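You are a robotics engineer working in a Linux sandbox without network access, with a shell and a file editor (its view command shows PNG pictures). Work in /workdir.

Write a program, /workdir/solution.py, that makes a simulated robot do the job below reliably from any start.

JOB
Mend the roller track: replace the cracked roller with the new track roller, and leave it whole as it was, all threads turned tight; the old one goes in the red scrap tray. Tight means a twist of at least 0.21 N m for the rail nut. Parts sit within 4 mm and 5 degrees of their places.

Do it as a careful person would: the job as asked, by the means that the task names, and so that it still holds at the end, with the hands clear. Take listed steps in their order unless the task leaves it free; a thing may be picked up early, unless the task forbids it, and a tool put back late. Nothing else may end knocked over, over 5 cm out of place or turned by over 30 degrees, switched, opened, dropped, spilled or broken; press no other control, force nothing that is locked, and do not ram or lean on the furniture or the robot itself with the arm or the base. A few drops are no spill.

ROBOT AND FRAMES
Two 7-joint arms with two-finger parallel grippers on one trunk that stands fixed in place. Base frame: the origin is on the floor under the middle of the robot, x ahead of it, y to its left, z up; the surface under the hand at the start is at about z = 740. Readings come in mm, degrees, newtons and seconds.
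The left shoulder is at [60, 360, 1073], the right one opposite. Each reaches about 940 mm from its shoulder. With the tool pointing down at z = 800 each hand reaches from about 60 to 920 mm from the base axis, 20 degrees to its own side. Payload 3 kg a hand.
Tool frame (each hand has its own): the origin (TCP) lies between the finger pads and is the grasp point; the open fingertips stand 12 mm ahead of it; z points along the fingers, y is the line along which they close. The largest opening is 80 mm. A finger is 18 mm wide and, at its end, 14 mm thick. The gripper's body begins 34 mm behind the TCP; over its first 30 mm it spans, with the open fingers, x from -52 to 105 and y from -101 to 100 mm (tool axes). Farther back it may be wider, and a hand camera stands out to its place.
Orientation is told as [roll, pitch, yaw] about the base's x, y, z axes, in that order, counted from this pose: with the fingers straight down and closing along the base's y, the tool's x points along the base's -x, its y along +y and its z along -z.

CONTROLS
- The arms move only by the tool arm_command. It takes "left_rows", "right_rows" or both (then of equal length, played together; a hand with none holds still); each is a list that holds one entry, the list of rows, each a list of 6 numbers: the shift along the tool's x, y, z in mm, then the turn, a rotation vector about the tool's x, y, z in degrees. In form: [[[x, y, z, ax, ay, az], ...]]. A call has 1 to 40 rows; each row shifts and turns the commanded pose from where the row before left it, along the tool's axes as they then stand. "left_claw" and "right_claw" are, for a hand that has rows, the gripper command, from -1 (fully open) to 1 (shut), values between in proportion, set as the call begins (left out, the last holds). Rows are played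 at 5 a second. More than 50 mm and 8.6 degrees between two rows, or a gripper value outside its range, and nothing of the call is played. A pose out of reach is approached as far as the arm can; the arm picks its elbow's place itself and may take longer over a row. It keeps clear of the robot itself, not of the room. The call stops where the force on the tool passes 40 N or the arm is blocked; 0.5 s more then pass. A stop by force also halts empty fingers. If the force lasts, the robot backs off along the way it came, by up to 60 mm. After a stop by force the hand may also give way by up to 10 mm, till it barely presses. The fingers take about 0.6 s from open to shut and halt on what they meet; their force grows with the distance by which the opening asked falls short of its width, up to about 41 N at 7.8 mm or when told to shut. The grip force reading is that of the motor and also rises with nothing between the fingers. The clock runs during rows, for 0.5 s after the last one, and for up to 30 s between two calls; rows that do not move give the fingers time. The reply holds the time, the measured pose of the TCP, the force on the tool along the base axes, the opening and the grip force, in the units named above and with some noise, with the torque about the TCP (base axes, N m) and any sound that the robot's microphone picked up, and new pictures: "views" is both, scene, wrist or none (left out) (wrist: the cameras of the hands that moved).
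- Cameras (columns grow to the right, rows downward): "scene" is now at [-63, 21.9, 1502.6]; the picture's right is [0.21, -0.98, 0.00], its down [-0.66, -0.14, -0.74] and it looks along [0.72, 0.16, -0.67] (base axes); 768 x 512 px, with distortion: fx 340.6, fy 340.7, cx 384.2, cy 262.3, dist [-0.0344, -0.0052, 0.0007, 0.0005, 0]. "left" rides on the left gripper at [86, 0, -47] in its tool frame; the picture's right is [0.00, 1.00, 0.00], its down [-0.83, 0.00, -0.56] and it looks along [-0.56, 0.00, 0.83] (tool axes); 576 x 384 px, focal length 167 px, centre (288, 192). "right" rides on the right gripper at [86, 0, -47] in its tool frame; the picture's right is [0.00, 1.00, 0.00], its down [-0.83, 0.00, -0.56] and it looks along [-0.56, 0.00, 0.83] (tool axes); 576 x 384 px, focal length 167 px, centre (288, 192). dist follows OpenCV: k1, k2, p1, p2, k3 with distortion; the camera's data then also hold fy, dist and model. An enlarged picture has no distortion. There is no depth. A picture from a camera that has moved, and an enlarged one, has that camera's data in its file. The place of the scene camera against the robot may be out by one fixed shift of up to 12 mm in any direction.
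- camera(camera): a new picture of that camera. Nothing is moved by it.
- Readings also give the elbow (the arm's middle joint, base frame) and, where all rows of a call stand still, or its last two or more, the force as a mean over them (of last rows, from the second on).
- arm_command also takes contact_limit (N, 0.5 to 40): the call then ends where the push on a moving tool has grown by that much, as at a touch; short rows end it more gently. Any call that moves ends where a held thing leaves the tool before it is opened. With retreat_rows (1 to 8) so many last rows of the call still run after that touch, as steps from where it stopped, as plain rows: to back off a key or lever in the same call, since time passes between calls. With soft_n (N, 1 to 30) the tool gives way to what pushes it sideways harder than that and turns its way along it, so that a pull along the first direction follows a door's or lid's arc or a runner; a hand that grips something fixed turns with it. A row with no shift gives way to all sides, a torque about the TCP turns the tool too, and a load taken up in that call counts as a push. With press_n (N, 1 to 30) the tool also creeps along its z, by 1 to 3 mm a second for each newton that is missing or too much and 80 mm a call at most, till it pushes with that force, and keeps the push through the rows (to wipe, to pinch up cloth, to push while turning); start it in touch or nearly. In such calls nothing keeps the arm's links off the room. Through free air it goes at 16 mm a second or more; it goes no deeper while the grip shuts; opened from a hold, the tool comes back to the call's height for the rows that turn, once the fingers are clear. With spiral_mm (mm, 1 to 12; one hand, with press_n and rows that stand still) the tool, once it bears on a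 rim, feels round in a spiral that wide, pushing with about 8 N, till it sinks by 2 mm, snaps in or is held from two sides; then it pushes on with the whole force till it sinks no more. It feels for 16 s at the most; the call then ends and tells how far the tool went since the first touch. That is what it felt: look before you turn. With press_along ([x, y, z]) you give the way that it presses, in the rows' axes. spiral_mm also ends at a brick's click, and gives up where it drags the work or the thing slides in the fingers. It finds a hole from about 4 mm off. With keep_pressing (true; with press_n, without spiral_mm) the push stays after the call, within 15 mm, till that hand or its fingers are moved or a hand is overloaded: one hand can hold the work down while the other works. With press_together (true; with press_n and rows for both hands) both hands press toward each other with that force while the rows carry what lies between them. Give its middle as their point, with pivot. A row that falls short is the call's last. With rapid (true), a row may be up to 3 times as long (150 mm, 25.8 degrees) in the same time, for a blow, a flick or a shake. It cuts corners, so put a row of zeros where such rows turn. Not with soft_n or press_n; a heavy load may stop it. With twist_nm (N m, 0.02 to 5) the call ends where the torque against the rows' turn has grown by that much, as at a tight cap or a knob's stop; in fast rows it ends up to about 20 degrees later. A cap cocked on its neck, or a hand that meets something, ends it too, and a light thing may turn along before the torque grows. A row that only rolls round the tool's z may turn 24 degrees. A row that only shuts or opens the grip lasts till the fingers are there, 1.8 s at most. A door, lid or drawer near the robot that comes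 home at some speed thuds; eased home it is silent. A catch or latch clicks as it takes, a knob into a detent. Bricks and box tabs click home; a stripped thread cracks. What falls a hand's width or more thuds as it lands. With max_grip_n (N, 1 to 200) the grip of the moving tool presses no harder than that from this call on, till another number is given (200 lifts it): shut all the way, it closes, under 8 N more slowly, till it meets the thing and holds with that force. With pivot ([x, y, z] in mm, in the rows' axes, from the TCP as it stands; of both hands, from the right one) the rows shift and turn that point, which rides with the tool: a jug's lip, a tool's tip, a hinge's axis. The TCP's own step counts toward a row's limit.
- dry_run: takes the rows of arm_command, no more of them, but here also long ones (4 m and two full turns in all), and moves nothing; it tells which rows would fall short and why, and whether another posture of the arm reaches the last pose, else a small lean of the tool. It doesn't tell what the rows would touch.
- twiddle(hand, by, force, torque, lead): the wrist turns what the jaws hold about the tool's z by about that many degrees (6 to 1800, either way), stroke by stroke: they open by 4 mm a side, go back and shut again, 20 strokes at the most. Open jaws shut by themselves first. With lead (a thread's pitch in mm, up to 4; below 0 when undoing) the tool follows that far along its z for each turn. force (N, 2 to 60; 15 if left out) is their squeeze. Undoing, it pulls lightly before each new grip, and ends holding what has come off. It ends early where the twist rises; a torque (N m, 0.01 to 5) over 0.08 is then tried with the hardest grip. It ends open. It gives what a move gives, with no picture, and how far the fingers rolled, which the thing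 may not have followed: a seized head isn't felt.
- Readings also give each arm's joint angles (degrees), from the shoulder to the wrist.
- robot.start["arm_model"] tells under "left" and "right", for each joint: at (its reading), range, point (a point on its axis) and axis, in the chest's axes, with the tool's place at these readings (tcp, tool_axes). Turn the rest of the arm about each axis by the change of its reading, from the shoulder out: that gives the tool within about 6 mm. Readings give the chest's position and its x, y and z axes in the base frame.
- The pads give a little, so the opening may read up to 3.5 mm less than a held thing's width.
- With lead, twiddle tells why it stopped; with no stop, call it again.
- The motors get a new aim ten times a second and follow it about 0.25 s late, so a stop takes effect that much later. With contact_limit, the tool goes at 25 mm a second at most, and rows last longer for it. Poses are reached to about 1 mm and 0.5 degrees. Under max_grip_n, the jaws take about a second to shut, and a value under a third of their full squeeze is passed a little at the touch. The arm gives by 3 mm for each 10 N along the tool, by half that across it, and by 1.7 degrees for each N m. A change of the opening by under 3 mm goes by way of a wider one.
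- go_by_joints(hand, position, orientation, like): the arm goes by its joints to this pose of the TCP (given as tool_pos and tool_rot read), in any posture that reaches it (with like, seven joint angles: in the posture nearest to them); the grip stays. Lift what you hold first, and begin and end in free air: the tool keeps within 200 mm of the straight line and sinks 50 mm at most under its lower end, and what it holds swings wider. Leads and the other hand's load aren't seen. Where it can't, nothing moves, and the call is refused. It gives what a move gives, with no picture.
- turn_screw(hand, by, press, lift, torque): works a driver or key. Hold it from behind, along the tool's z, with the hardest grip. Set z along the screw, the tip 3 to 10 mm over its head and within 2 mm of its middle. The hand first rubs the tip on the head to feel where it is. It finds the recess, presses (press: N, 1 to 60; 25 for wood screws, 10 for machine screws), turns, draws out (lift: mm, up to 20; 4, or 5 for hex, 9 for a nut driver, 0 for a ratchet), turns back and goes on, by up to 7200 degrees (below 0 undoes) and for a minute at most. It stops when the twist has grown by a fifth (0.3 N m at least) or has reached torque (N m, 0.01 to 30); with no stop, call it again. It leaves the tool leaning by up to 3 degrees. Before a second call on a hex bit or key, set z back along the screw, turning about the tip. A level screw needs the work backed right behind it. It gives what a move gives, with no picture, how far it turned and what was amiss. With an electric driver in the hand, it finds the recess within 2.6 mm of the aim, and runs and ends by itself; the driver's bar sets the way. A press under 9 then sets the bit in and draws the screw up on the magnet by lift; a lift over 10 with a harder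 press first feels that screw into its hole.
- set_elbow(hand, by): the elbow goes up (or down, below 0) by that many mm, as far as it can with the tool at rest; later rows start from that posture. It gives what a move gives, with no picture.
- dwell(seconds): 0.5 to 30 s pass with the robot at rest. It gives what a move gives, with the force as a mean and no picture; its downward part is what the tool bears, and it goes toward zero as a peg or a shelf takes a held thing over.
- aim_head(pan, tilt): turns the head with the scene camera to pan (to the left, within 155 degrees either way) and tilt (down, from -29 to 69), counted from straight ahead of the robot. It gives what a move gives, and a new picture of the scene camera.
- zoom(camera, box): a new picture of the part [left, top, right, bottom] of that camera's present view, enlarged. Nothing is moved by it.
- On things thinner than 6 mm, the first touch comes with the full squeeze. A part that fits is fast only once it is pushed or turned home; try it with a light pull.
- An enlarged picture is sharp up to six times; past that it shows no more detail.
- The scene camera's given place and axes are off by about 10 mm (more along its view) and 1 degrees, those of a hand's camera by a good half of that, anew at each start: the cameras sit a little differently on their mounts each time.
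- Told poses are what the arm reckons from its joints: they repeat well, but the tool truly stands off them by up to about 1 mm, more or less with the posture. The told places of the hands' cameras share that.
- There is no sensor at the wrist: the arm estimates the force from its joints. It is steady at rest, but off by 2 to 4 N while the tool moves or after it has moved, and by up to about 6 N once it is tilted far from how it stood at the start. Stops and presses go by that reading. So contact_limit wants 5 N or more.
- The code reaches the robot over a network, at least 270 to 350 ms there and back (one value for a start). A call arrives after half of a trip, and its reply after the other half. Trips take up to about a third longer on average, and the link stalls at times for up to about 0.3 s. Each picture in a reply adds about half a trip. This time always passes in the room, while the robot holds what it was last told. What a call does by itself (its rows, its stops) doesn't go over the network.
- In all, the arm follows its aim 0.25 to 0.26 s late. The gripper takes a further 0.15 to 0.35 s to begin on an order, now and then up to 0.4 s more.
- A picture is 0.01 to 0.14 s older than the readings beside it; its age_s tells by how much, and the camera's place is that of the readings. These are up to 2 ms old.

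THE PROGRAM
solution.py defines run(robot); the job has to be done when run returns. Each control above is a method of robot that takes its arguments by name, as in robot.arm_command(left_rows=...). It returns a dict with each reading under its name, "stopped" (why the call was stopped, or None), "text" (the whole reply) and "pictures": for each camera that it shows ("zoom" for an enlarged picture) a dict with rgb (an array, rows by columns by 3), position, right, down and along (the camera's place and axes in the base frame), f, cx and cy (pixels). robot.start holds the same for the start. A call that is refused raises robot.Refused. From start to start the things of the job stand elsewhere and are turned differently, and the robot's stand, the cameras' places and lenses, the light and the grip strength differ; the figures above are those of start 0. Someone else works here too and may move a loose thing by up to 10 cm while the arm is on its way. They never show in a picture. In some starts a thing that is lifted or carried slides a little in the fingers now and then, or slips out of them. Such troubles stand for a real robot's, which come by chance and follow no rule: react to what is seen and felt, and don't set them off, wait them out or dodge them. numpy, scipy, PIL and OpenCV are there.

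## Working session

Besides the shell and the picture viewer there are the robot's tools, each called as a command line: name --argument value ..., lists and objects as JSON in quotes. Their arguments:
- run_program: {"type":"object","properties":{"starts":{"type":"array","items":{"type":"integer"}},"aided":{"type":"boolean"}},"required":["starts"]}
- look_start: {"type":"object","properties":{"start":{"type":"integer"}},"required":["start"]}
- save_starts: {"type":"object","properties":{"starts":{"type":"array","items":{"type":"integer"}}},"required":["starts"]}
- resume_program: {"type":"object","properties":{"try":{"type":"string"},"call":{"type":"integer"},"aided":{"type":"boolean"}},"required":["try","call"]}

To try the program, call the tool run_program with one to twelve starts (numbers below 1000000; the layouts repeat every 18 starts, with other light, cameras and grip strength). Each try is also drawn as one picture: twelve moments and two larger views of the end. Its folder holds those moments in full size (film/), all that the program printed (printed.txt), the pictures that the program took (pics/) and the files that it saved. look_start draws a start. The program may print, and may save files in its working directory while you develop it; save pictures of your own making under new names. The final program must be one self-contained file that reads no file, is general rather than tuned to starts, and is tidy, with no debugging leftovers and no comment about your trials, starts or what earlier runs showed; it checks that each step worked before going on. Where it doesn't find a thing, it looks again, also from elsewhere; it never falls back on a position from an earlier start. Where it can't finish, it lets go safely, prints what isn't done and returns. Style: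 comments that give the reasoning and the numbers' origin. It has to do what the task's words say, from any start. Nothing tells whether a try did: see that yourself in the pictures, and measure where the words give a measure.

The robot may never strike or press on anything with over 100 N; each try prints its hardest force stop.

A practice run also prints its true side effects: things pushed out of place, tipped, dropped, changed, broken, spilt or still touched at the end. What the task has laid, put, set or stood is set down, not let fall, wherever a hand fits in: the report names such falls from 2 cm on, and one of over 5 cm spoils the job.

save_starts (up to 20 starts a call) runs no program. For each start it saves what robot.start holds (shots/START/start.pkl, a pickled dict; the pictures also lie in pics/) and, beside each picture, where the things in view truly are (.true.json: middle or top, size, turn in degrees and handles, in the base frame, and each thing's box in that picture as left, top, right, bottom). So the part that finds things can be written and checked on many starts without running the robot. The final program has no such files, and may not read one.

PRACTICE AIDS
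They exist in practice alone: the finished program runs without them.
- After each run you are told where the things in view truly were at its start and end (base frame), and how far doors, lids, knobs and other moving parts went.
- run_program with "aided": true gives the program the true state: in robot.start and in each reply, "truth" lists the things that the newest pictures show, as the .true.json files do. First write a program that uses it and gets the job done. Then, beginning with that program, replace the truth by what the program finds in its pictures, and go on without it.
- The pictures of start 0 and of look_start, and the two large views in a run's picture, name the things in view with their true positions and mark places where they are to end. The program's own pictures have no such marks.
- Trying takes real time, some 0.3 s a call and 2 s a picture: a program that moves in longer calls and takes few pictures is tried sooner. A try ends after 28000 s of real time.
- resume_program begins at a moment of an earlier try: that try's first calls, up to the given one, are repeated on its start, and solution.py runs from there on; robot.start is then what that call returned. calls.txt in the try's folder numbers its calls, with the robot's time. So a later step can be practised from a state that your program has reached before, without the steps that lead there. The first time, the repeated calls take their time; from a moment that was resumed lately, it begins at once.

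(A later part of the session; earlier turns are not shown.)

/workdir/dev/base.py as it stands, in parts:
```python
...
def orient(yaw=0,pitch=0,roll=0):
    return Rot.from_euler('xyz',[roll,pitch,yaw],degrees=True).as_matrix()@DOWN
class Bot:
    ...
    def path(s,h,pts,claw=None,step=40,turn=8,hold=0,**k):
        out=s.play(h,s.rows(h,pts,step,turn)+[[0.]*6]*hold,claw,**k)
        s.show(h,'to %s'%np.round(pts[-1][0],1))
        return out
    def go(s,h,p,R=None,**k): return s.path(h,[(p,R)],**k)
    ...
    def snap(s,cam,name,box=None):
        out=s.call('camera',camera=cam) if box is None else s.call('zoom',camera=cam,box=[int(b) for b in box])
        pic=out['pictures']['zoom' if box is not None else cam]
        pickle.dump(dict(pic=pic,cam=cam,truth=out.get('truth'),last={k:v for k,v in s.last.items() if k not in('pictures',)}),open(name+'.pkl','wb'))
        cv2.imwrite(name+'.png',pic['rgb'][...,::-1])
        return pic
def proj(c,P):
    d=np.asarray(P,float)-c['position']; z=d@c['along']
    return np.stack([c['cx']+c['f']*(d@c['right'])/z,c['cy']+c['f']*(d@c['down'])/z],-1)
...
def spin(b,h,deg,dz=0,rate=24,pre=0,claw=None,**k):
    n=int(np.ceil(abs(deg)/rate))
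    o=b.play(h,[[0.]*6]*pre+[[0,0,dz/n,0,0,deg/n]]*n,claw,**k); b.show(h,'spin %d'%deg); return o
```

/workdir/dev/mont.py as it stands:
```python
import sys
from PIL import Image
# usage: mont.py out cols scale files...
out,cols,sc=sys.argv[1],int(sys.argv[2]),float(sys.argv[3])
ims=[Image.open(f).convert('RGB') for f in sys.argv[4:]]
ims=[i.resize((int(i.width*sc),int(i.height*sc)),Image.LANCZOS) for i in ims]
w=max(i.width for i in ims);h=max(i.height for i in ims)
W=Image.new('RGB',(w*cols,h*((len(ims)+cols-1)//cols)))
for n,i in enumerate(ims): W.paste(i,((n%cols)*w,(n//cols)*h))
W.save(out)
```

resume_program --try "011_start1" --call 83 --aided true

```text
start 1: the program ran to its end; ended at 379 s after 70 calls; force stops 0; side effects: none; picture: runs/012_start1/film.png
truly, at the start (base frame, mm): track roller middle [678.0, 150.0, 785.0], turned -90.0 degrees; track roller middle [860.0, 457.0, 765.0], turned 67.0 degrees; track roller middle [828.0, 150.0, 785.0], turned -90.0 degrees; track roller middle [903.0, 150.0, 785.0], turned -90.0 degrees; guide rail middle [790.0, 265.0, 810.0], turned -90.0 degrees; guide rail middle [790.0, 35.0, 810.0], turned -90.0 degrees; rail nut middle [790.0, 265.0, 839.0], turned -90.0 degrees; rail nut middle [790.0, 35.0, 839.0], turned -90.0 degrees; cracked roller middle [753.0, 150.0, 785.0], turned -90.0 degrees; red scrap tray top [790.0, -220.0, 745.0], turned -90.0 degrees; roller rest middle [710.0, 470.0, 749.0], turned -90.0 degrees; red scrap tray middle [790.0, -220.0, 760.0], turned -90.0 degrees
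truly, at the end (base frame, mm): track roller middle [678.0, 150.0, 785.0], turned -90.0 degrees; track roller middle [860.0, 457.0, 765.0], turned 67.0 degrees; track roller middle [828.0, 150.0, 785.0], turned -90.0 degrees; track roller middle [903.0, 150.0, 785.0], turned -90.0 degrees; guide rail middle [520.0, 341.0, 760.0], turned -90.0 degrees; guide rail middle [621.0, -70.0, 760.0], turned -90.0 degrees; rail nut middle [591.0, 219.0, 749.0], turned -106.0 degrees; rail nut middle [592.0, 100.0, 749.0], turned -88.0 degrees; cracked roller middle [790.0, -221.0, 770.0], turned 180.0 degrees; red scrap tray top [790.0, -220.0, 745.0], turned -90.0 degrees; red scrap tray middle [790.0, -220.0, 760.0], turned -90.0 degrees; roller rest middle [710.0, 470.0, 749.0], turned -90.0 degrees
(0, 0, 0)  [ 0.1 -0.5  0.6] [-0.1, 0.0, -89.9]  the force o|   TRUTH [('cracked roller', [753.0, 150.0, 785.0], -90.0, 0)]
(0, 1.5, 0)  [ 0.1  1.2 -0.3] [0.0, 0.1, -90.3]  the force o|   TRUTH [('cracked roller', [753.0, 150.0, 785.0], -90.0, 0)]
(0, -3, 0)  [-0.1 -2.1  4.1] [0.0, -0.6, -90.0]  the force o|S [-1.2 -1.5 -0.5] [0.6, 1.9, -89.2] it sank and |   TRUTH [('cracked roller', [752.0, 149.0, 785.0], -90.0, 1)]
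(1.5, 0, 0)  [-0.1 -0.3  4.6] [0.0, 0.2, -90.1]  the force o|S [-1.4  0.7  0.4] [0.3, 0.2, -90.0] it sank and |   TRUTH [('cracked roller', [752.0, 150.0, 785.0], -90.0, 0)]
(-3, 0, 0)  [-1.3  0.6  0.2] [0.3, 0.0, -90.0] |   TRUTH [('cracked roller', [752.0, 150.0, 785.0], -90.0, 1)]
(0, 0, 1.2)  [-0.1  0.2 -1.2] [0.1, -0.5, -89.4]  the force o|   TRUTH [('cracked roller', [753.0, 151.0, 788.0], -89.0, 2)]
(1, 5, 0)  [ 0.1  2.5 12. ] [0.0, -0.1, -89.7] the force on|S [-0.4  1.   0.2] [-0.4, 0.9, -89.5] it sank and |   TRUTH [('cracked roller', [753.0, 151.0, 785.0], -90.0, 0)]
[343] l down: [479.6 49.5 775.9] [0.0 -0.3 -90.1] F[-1.3 1.5 -0.3] w49.3 g36.0 stopped in row 5 (left hand): the force on the tool changed by as much as was asked; the commanded pose now li
   TRUTH [('cracked roller', [480.0, 51.0, 774.0], -90.0, 5)]
   TRUTH [('cracked roller', [480.0, 51.0, 774.0], -90.0, 5)]
   TRUTH [('cracked roller', [480.0, 51.0, 774.0], -90.0, 5)]
[375] r down: [789.5 -220.7 771.2] [-0.2 -0.6 -0.3] F[0.2 0.4 -0.5] w49.3 g35.7 stopped in row 14 (right hand): the force on the tool changed by as much as was asked; the commanded pose now 
   TRUTH [('cracked roller', [790.0, -221.0, 770.0], 180.0, 0), ('red scrap tray', [790.0, -220.0, 760.0], -90.0, 0)]
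```

```bash
cd /workdir; head -4 runs/012*/printed.txt | cut -c1-300
```

```text
(0, 0, 0)  [ 0.1 -0.5  0.6] [-0.1, 0.0, -89.9]  the force o|   TRUTH [('cracked roller', [753.0, 150.0, 785.0], -90.0, 0)]
(0, 1.5, 0)  [ 0.1  1.2 -0.3] [0.0, 0.1, -90.3]  the force o|   TRUTH [('cracked roller', [753.0, 150.0, 785.0], -90.0, 0)]
(0, -3, 0)  [-0.1 -2.1  4.1] [0.0, -0.6, -90.0]  the force o|S [-1.2 -1.5 -0.5] [0.6, 1.9, -89.2] it sank and |   TRUTH [('cracked roller', [752.0, 149.0, 785.0], -90.0, 1)]
(1.5, 0, 0)  [-0.1 -0.3  4.6] [0.0, 0.2, -90.1]  the force o|S [-1.4  0.7  0.4] [0.3, 0.2, -90.0] it sank and |   TRUTH [('cracked roller', [752.0, 150.0, 785.0], -90.0, 0)]
```

```bash
cd /workdir && cat > dev/e12.py <<'E'
def run(robot):
    b=Bot(robot); h='left'; b.quiet=True
    b.go('right',[330,-560,1080]); b.go('left',[330,620,1080])
    c=b.snap('scene','s0')
    T=pickle.load(open('s0.pkl','rb'))['truth']
    nuts=sorted([t['centre'] for t in T if t['name']=='rail nut'],key=lambda p:-p[1])
    new=[t for t in T if t['name']=='track roller' and t['centre'][2]<780][0]
    mid=np.mean(nuts,0)
    u,v=proj(c,mid); b.snap('scene','s1',[u-96,v-50,u+96,v+78])
    u,v=proj(c,new['centre']); b.snap('scene','s2',[u-75,v-50,u+75,v+50])
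    y=(new['yaw']+135)%180-135
    p=np.array(new['centre']); d=np.array([np.cos(np.radians(y)),np.sin(np.radians(y)),0])
    b.path(h,[([p[0]-60,p[1],1050],orient(y)),(p+[-40,0,130]-d*20,orient(y))]); b.snap(h,'r0')
    b.path(h,[([p[0]-80,p[1],950],None),(np.array(nuts[0])+[-60,0,100],orient(0)),(np.array(nuts[0])+[0,0,50],orient(20))]); b.snap(h,'c0')
    spin(b,h,180); b.snap(h,'c1')
    b.go(h,mid+[0,0,130],orient(-100)); b.snap(h,'c2')
    b.go(h,np.array(nuts[1])+[0,0,50],orient(-120)); b.snap(h,'c3')
    spin(b,h,-180); b.snap(h,'c4')
E
cat dev/base.py dev/e12.py > solution.py
```

```text
(no output)
```

run_program --starts '[0,1,2,4,5,7,10,12,14,15]' --aided true

```text
start 0: the program ran to its end; ended at 32 s after 18 calls; force stops 0; side effects: none; picture: runs/013_start0/film.png
truly, at the start (base frame, mm): track roller middle [627.0, 200.0, 785.0], turned -90.0 degrees; track roller middle [571.0, 489.0, 771.0], turned -103.0 degrees; track roller middle [777.0, 200.0, 785.0], turned -90.0 degrees; track roller middle [852.0, 200.0, 785.0], turned -90.0 degrees; guide rail middle [740.0, 315.0, 810.0], turned -90.0 degrees; guide rail middle [740.0, 85.0, 810.0], turned -90.0 degrees; rail nut middle [740.0, 315.0, 839.0], turned -90.0 degrees; rail nut middle [740.0, 85.0, 839.0], turned -90.0 degrees; cracked roller middle [702.0, 200.0, 785.0], turned -90.0 degrees; red scrap tray top [740.0, -170.0, 745.0], turned -90.0 degrees; red scrap tray middle [740.0, -170.0, 760.0], turned -90.0 degrees; roller rest middle [571.0, 489.0, 749.0], turned -103.0 degrees
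truly, at the end (base frame, mm): track roller middle [627.0, 200.0, 785.0], turned -90.0 degrees; track roller middle [571.0, 489.0, 771.0], turned -103.0 degrees; track roller middle [777.0, 200.0, 785.0], turned -90.0 degrees; track roller middle [852.0, 200.0, 785.0], turned -90.0 degrees; guide rail middle [740.0, 315.0, 810.0], turned -90.0 degrees; guide rail middle [740.0, 85.0, 810.0], turned -90.0 degrees; rail nut middle [740.0, 315.0, 839.0], turned -90.0 degrees; rail nut middle [740.0, 85.0, 839.0], turned -90.0 degrees; cracked roller middle [702.0, 200.0, 785.0], turned -90.0 degrees; red scrap tray top [740.0, -170.0, 745.0], turned -90.0 degrees; red scrap tray middle [740.0, -170.0, 760.0], turned -90.0 degrees

start 1: the program ran to its end; ended at 32 s after 18 calls; force stops 0; side effects: none; picture: runs/013_start1/film.png
truly, at the start (base frame, mm): track roller middle [678.0, 150.0, 785.0], turned -90.0 degrees; track roller middle [860.0, 457.0, 765.0], turned 67.0 degrees; track roller middle [828.0, 150.0, 785.0], turned -90.0 degrees; track roller middle [903.0, 150.0, 785.0], turned -90.0 degrees; guide rail middle [790.0, 265.0, 810.0], turned -90.0 degrees; guide rail middle [790.0, 35.0, 810.0], turned -90.0 degrees; rail nut middle [790.0, 265.0, 839.0], turned -90.0 degrees; rail nut middle [790.0, 35.0, 839.0], turned -90.0 degrees; cracked roller middle [753.0, 150.0, 785.0], turned -90.0 degrees; red scrap tray top [790.0, -220.0, 745.0], turned -90.0 degrees; roller rest middle [710.0, 470.0, 749.0], turned -90.0 degrees; red scrap tray middle [790.0, -220.0, 760.0], turned -90.0 degrees
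truly, at the end (base frame, mm): track roller middle [678.0, 150.0, 785.0], turned -90.0 degrees; track roller middle [860.0, 457.0, 765.0], turned 67.0 degrees; track roller middle [828.0, 150.0, 785.0], turned -90.0 degrees; track roller middle [903.0, 150.0, 785.0], turned -90.0 degrees; guide rail middle [790.0, 265.0, 810.0], turned -90.0 degrees; guide rail middle [790.0, 35.0, 810.0], turned -90.0 degrees; rail nut middle [790.0, 265.0, 839.0], turned -90.0 degrees; rail nut middle [790.0, 35.0, 839.0], turned -90.0 degrees; cracked roller middle [753.0, 150.0, 785.0], turned -90.0 degrees; red scrap tray top [790.0, -220.0, 745.0], turned -90.0 degrees; red scrap tray middle [790.0, -220.0, 760.0], turned -90.0 degrees

start 2: the program ran to its end; ended at 28 s after 18 calls; force stops 0; side effects: none; picture: runs/013_start2/film.png
truly, at the start (base frame, mm): track roller middle [577.0, 200.0, 785.0], turned -90.0 degrees; track roller middle [643.0, 493.0, 771.0], turned -54.0 degrees; track roller middle [727.0, 200.0, 785.0], turned -90.0 degrees; track roller middle [802.0, 200.0, 785.0], turned -90.0 degrees; guide rail middle [690.0, 315.0, 810.0], turned -90.0 degrees; guide rail middle [690.0, 85.0, 810.0], turned -90.0 degrees; rail nut middle [690.0, 315.0, 839.0], turned -90.0 degrees; rail nut middle [690.0, 85.0, 839.0], turned -90.0 degrees; cracked roller middle [652.0, 200.0, 785.0], turned -90.0 degrees; red scrap tray top [690.0, -170.0, 745.0], turned -90.0 degrees; red scrap tray middle [690.0, -170.0, 760.0], turned -90.0 degrees; roller rest middle [643.0, 493.0, 749.0], turned -54.0 degrees
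truly, at the end (base frame, mm): track roller middle [577.0, 200.0, 785.0], turned -90.0 degrees; track roller middle [643.0, 493.0, 771.0], turned -54.0 degrees; track roller middle [727.0, 200.0, 785.0], turned -90.0 degrees; track roller middle [802.0, 200.0, 785.0], turned -90.0 degrees; guide rail middle [690.0, 315.0, 810.0], turned -90.0 degrees; guide rail middle [690.0, 85.0, 810.0], turned -90.0 degrees; rail nut middle [690.0, 315.0, 839.0], turned -90.0 degrees; rail nut middle [690.0, 85.0, 839.0], turned -90.0 degrees; cracked roller middle [652.0, 200.0, 785.0], turned -90.0 degrees; red scrap tray top [690.0, -170.0, 745.0], turned -90.0 degrees; red scrap tray middle [690.0, -170.0, 760.0], turned -90.0 degrees; roller rest middle [643.0, 493.0, 749.0], turned -54.0 degrees

start 4: the program ran to its end; ended at 30 s after 18 calls; force stops 0; side effects: none; picture: runs/013_start4/film.png
truly, at the start (base frame, mm): track roller middle [578.0, 100.0, 785.0], turned -90.0 degrees; track roller middle [719.0, 300.0, 765.0], turned 1.0 degrees; track roller middle [728.0, 100.0, 785.0], turned -90.0 degrees; track roller middle [803.0, 100.0, 785.0], turned -90.0 degrees; guide rail middle [690.0, 215.0, 810.0], turned -90.0 degrees; guide rail middle [690.0, -15.0, 810.0], turned -90.0 degrees; rail nut middle [690.0, 215.0, 839.0], turned -90.0 degrees; rail nut middle [690.0, -15.0, 839.0], turned -90.0 degrees; cracked roller middle [653.0, 100.0, 785.0], turned -90.0 degrees; red scrap tray top [690.0, -270.0, 745.0], turned -90.0 degrees; red scrap tray middle [690.0, -270.0, 760.0], turned -90.0 degrees; roller rest middle [610.0, 420.0, 749.0], turned -90.0 degrees
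truly, at the end (base frame, mm): track roller middle [578.0, 100.0, 785.0], turned -90.0 degrees; track roller middle [719.0, 300.0, 765.0], turned 1.0 degrees; track roller middle [728.0, 100.0, 785.0], turned -90.0 degrees; track roller middle [803.0, 100.0, 785.0], turned -90.0 degrees; guide rail middle [690.0, 215.0, 810.0], turned -90.0 degrees; guide rail middle [690.0, -15.0, 810.0], turned -90.0 degrees; rail nut middle [690.0, 215.0, 839.0], turned -90.0 degrees; rail nut middle [690.0, -15.0, 839.0], turned -90.0 degrees; cracked roller middle [653.0, 100.0, 785.0], turned -90.0 degrees; red scrap tray top [690.0, -270.0, 745.0], turned -90.0 degrees; red scrap tray middle [690.0, -270.0, 760.0], turned -90.0 degrees

start 5: the program ran to its end; ended at 31 s after 18 calls; force stops 0; side effects: none; picture: runs/013_start5/film.png
truly, at the start (base frame, mm): track roller middle [628.0, 150.0, 785.0], turned -90.0 degrees; track roller middle [733.0, 332.0, 765.0], turned -5.0 degrees; track roller middle [778.0, 150.0, 785.0], turned -90.0 degrees; track roller middle [853.0, 150.0, 785.0], turned -90.0 degrees; guide rail middle [740.0, 265.0, 810.0], turned -90.0 degrees; guide rail middle [740.0, 35.0, 810.0], turned -90.0 degrees; rail nut middle [740.0, 265.0, 839.0], turned -90.0 degrees; rail nut middle [740.0, 35.0, 839.0], turned -90.0 degrees; cracked roller middle [703.0, 150.0, 785.0], turned -90.0 degrees; red scrap tray top [740.0, -220.0, 745.0], turned -90.0 degrees; red scrap tray middle [740.0, -220.0, 760.0], turned -90.0 degrees; roller rest middle [660.0, 470.0, 749.0], turned -90.0 degrees
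truly, at the end (base frame, mm): track roller middle [628.0, 150.0, 785.0], turned -90.0 degrees; track roller middle [733.0, 332.0, 765.0], turned -5.0 degrees; track roller middle [778.0, 150.0, 785.0], turned -90.0 degrees; track roller middle [853.0, 150.0, 785.0], turned -90.0 degrees; guide rail middle [740.0, 265.0, 810.0], turned -90.0 degrees; guide rail middle [740.0, 35.0, 810.0], turned -90.0 degrees; rail nut middle [740.0, 265.0, 839.0], turned -90.0 degrees; rail nut middle [740.0, 35.0, 839.0], turned -90.0 degrees; cracked roller middle [703.0, 150.0, 785.0], turned -90.0 degrees; red scrap tray top [740.0, -220.0, 745.0], turned -90.0 degrees; red scrap tray middle [740.0, -220.0, 760.0], turned -90.0 degrees

start 7: the program ran to its end; ended at 30 s after 18 calls; force stops 0; side effects: none; picture: runs/013_start7/film.png
truly, at the start (base frame, mm): track roller middle [578.0, 100.0, 785.0], turned -90.0 degrees; track roller middle [566.0, 387.0, 771.0], turned -88.0 degrees; track roller middle [728.0, 100.0, 785.0], turned -90.0 degrees; track roller middle [803.0, 100.0, 785.0], turned -90.0 degrees; guide rail middle [690.0, 215.0, 810.0], turned -90.0 degrees; guide rail middle [690.0, -15.0, 810.0], turned -90.0 degrees; rail nut middle [690.0, 215.0, 839.0], turned -90.0 degrees; rail nut middle [690.0, -15.0, 839.0], turned -90.0 degrees; cracked roller middle [653.0, 100.0, 785.0], turned -90.0 degrees; red scrap tray top [690.0, -270.0, 745.0], turned -90.0 degrees; roller rest middle [566.0, 387.0, 749.0], turned -88.0 degrees; leaflet middle [845.0, 521.0, 873.0], turned -98.0 degrees; red scrap tray middle [690.0, -270.0, 760.0], turned -90.0 degrees
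truly, at the end (base frame, mm): track roller middle [578.0, 100.0, 785.0], turned -90.0 degrees; track roller middle [566.0, 387.0, 771.0], turned -88.0 degrees; track roller middle [728.0, 100.0, 785.0], turned -90.0 degrees; track roller middle [803.0, 100.0, 785.0], turned -90.0 degrees; guide rail middle [690.0, 215.0, 810.0], turned -90.0 degrees; guide rail middle [690.0, -15.0, 810.0], turned -90.0 degrees; rail nut middle [690.0, 215.0, 839.0], turned -90.0 degrees; rail nut middle [690.0, -15.0, 839.0], turned -90.0 degrees; cracked roller middle [653.0, 100.0, 785.0], turned -90.0 degrees; red scrap tray top [690.0, -270.0, 745.0], turned -90.0 degrees; red scrap tray middle [690.0, -270.0, 760.0], turned -90.0 degrees; roller rest middle [566.0, 387.0, 749.0], turned -88.0 degrees

start 10: the program ran to its end; ended at 30 s after 18 calls; force stops 0; side effects: none; picture: runs/013_start10/film.png
truly, at the start (base frame, mm): track roller middle [577.0, 150.0, 785.0], turned -90.0 degrees; track roller middle [496.0, 413.0, 771.0], turned -57.0 degrees; track roller middle [727.0, 150.0, 785.0], turned -90.0 degrees; track roller middle [802.0, 150.0, 785.0], turned -90.0 degrees; guide rail middle [690.0, 265.0, 810.0], turned -90.0 degrees; guide rail middle [690.0, 35.0, 810.0], turned -90.0 degrees; rail nut middle [690.0, 265.0, 839.0], turned -90.0 degrees; rail nut middle [690.0, 35.0, 839.0], turned -90.0 degrees; cracked roller middle [652.0, 150.0, 785.0], turned -90.0 degrees; red scrap tray top [690.0, -220.0, 745.0], turned -90.0 degrees; red scrap tray middle [690.0, -220.0, 760.0], turned -90.0 degrees; roller rest middle [496.0, 413.0, 749.0], turned -57.0 degrees
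truly, at the end (base frame, mm): track roller middle [577.0, 150.0, 785.0], turned -90.0 degrees; track roller middle [496.0, 413.0, 771.0], turned -57.0 degrees; track roller middle [727.0, 150.0, 785.0], turned -90.0 degrees; track roller middle [802.0, 150.0, 785.0], turned -90.0 degrees; guide rail middle [690.0, 265.0, 810.0], turned -90.0 degrees; guide rail middle [690.0, 35.0, 810.0], turned -90.0 degrees; rail nut middle [690.0, 265.0, 839.0], turned -90.0 degrees; rail nut middle [690.0, 35.0, 839.0], turned -90.0 degrees; cracked roller middle [652.0, 150.0, 785.0], turned -90.0 degrees; red scrap tray top [690.0, -220.0, 745.0], turned -90.0 degrees; red scrap tray middle [690.0, -220.0, 760.0], turned -90.0 degrees; roller rest middle [496.0, 413.0, 749.0], turned -57.0 degrees

start 12: the program ran to its end; ended at 28 s after 18 calls; force stops 0; side effects: none; picture: runs/013_start12/film.png
truly, at the start (base frame, mm): track roller middle [628.0, 200.0, 785.0], turned -90.0 degrees; track roller middle [775.0, 522.0, 771.0], turned -68.0 degrees; track roller middle [778.0, 200.0, 785.0], turned -90.0 degrees; track roller middle [853.0, 200.0, 785.0], turned -90.0 degrees; guide rail middle [740.0, 315.0, 810.0], turned -90.0 degrees; guide rail middle [740.0, 85.0, 810.0], turned -90.0 degrees; rail nut middle [740.0, 315.0, 839.0], turned -90.0 degrees; rail nut middle [740.0, 85.0, 839.0], turned -90.0 degrees; cracked roller middle [703.0, 200.0, 785.0], turned -90.0 degrees; red scrap tray top [740.0, -170.0, 745.0], turned -90.0 degrees; red scrap tray middle [740.0, -170.0, 760.0], turned -90.0 degrees
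truly, at the end (base frame, mm): track roller middle [628.0, 200.0, 785.0], turned -90.0 degrees; track roller middle [775.0, 522.0, 771.0], turned -68.0 degrees; track roller middle [778.0, 200.0, 785.0], turned -90.0 degrees; track roller middle [853.0, 200.0, 785.0], turned -90.0 degrees; guide rail middle [740.0, 315.0, 810.0], turned -90.0 degrees; guide rail middle [740.0, 85.0, 810.0], turned -90.0 degrees; rail nut middle [740.0, 315.0, 839.0], turned -90.0 degrees; rail nut middle [740.0, 85.0, 839.0], turned -90.0 degrees; cracked roller middle [703.0, 200.0, 785.0], turned -90.0 degrees; red scrap tray top [740.0, -170.0, 745.0], turned -90.0 degrees; red scrap tray middle [740.0, -170.0, 760.0], turned -90.0 degrees

start 14: the program ran to its end; ended at 33 s after 18 calls; force stops 0; side effects: none; picture: runs/013_start14/film.png
truly, at the start (base frame, mm): track roller middle [627.0, 200.0, 785.0], turned -90.0 degrees; track roller middle [799.0, 554.0, 771.0], turned -114.0 degrees; track roller middle [777.0, 200.0, 785.0], turned -90.0 degrees; track roller middle [852.0, 200.0, 785.0], turned -90.0 degrees; guide rail middle [740.0, 315.0, 810.0], turned -90.0 degrees; guide rail middle [740.0, 85.0, 810.0], turned -90.0 degrees; rail nut middle [740.0, 315.0, 839.0], turned -90.0 degrees; rail nut middle [740.0, 85.0, 839.0], turned -90.0 degrees; cracked roller middle [702.0, 200.0, 785.0], turned -90.0 degrees; red scrap tray top [740.0, -170.0, 745.0], turned -90.0 degrees
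truly, at the end (base frame, mm): track roller middle [627.0, 200.0, 785.0], turned -90.0 degrees; track roller middle [799.0, 554.0, 771.0], turned -114.0 degrees; track roller middle [777.0, 200.0, 785.0], turned -90.0 degrees; track roller middle [852.0, 200.0, 785.0], turned -90.0 degrees; guide rail middle [740.0, 315.0, 810.0], turned -90.0 degrees; guide rail middle [740.0, 85.0, 810.0], turned -90.0 degrees; rail nut middle [740.0, 315.0, 839.0], turned -90.0 degrees; rail nut middle [740.0, 85.0, 839.0], turned -90.0 degrees; cracked roller middle [702.0, 200.0, 785.0], turned -90.0 degrees; red scrap tray top [740.0, -170.0, 745.0], turned -90.0 degrees; red scrap tray middle [740.0, -170.0, 760.0], turned -90.0 degrees

start 15: the program ran to its end; ended at 30 s after 18 calls; force stops 0; side effects: none; picture: runs/013_start15/film.png
truly, at the start (base frame, mm): track roller middle [628.0, 150.0, 785.0], turned -90.0 degrees; track roller middle [490.0, 252.0, 765.0], turned 102.0 degrees; track roller middle [778.0, 150.0, 785.0], turned -90.0 degrees; track roller middle [853.0, 150.0, 785.0], turned -90.0 degrees; guide rail middle [740.0, 265.0, 810.0], turned -90.0 degrees; guide rail middle [740.0, 35.0, 810.0], turned -90.0 degrees; rail nut middle [740.0, 265.0, 839.0], turned -90.0 degrees; rail nut middle [740.0, 35.0, 839.0], turned -90.0 degrees; cracked roller middle [703.0, 150.0, 785.0], turned -90.0 degrees; red scrap tray top [740.0, -220.0, 745.0], turned -90.0 degrees; red scrap tray middle [740.0, -220.0, 760.0], turned -90.0 degrees; roller rest middle [660.0, 470.0, 749.0], turned -90.0 degrees
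truly, at the end (base frame, mm): track roller middle [628.0, 150.0, 785.0], turned -90.0 degrees; track roller middle [490.0, 252.0, 765.0], turned 102.0 degrees; track roller middle [778.0, 150.0, 785.0], turned -90.0 degrees; track roller middle [853.0, 150.0, 785.0], turned -90.0 degrees; guide rail middle [740.0, 265.0, 810.0], turned -90.0 degrees; guide rail middle [740.0, 35.0, 810.0], turned -90.0 degrees; rail nut middle [740.0, 265.0, 839.0], turned -90.0 degrees; rail nut middle [740.0, 35.0, 839.0], turned -90.0 degrees; cracked roller middle [703.0, 150.0, 785.0], turned -90.0 degrees; red scrap tray top [740.0, -220.0, 745.0], turned -90.0 degrees; red scrap tray middle [740.0, -220.0, 760.0], turned -90.0 degrees
```

```bash
cd /workdir; ls runs; python3 dev/mont.py dev/v.png 5 .5 runs/*/s2.png runs/*/r0.png
```

```text
002_start13
003_start13
004_start13
005_start13
006_start13
007_start13
008_start13
009_start13
010_start13
011_start1
012_start1
013_start0
013_start1
013_start10
013_start12
013_start14
013_start15
013_start2
013_start4
013_start5
013_start7
```

View /workdir/dev/v.png

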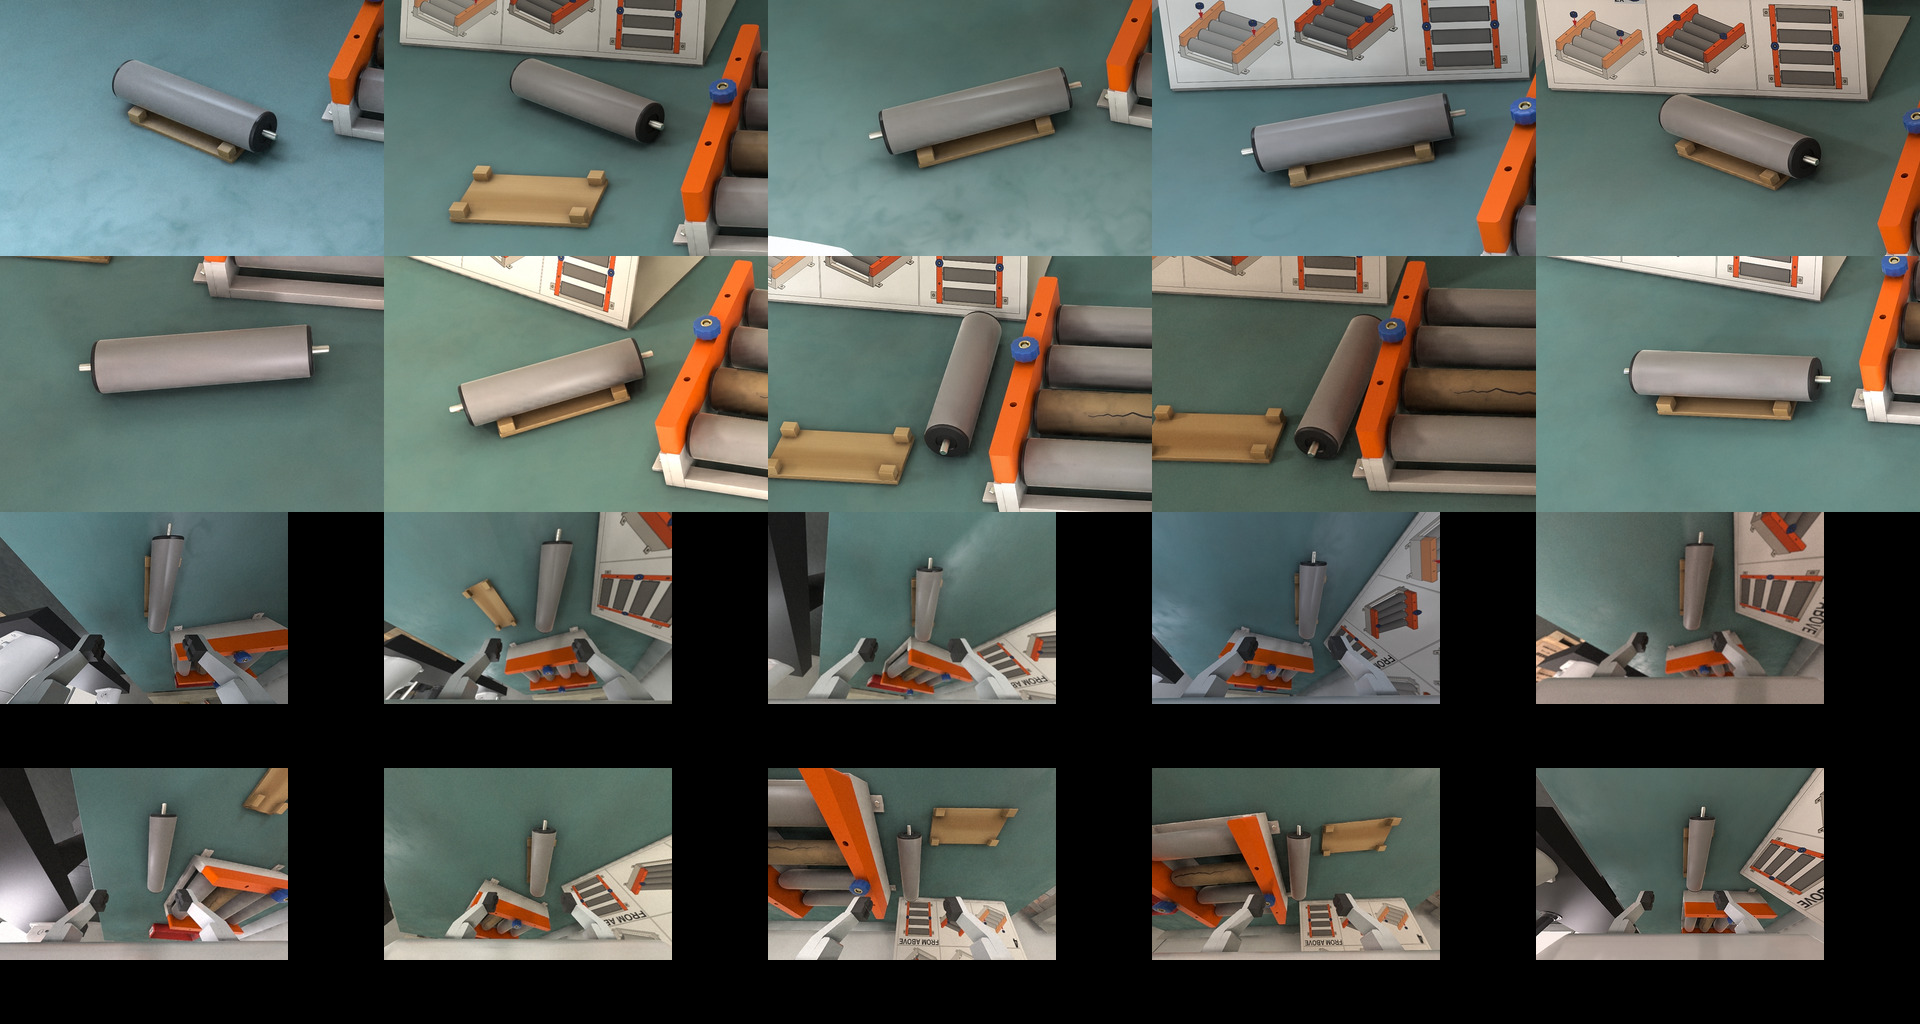

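```bash
cd /workdir && mkdir -p src
python3 - <<'E'
import pickle,numpy as np,cv2,glob
for s in range(18):
    d=pickle.load(open(f'/workdir/shots/{s}/start.pkl','rb'))
    c=d['pictures']['left']; print(s,c['f'],c['cx'],c['cy'],c.get('dist'),np.round(c['position']-d['left_tool_pos'],1),d['pictures']['scene']['f'],end=' | ')
E
python3 dev/mont.py dev/v.png 3 .9 runs/013_start14/c[0-4].png runs/013_start2/c1.png
```

```text
0 166.7 288.0 192.0 None [-85.9   0.   47. ] 340.6 | 1 166.7 288.0 192.0 None [-85.9   0.3  46.9] 396.4 | 2 166.7 288.0 192.0 None [-85.9   0.2  47.2] 353.4 | 3 166.7 288.0 192.0 None [-85.7  -0.1  47.1] 375.0 | 4 166.7 288.0 192.0 None [-86.    0.   46.9] 369.6 | 5 166.7 288.0 192.0 None [-85.8  -0.1  47.1] 362.6 | 6 166.7 288.0 192.0 None [-85.9  -0.1  47.1] 360.3 | 7 166.7 288.0 192.0 None [-85.6  -0.4  47.2] 347.1 | 8 166.7 288.0 192.0 None [-86.2   0.3  46.7] 344.2 | 9 166.7 288.0 192.0 None [-85.5  -0.4  46.8] 362.2 | 10 166.7 288.0 192.0 None [-85.6  -0.2  47. ] 345.5 | 11 166.7 288.0 192.0 None [-85.7  -0.1  47.1] 362.4 | 12 166.7 288.0 192.0 None [-85.6   0.4  46.7] 426.0 | 13 166.7 288.0 192.0 None [-85.6   0.5  46.8] 435.0 | 14 166.7 288.0 192.0 None [-85.7  -0.4  47. ] 387.3 | 15 166.7 288.0 192.0 None [-85.6   0.3  46.9] 388.0 | 16 166.7 288.0 192.0 None [-85.9   0.4  47.1] 408.4 | 17 166.7 288.0 192.0 None [-85.4  -0.1  47.3] 375.0 | 
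```

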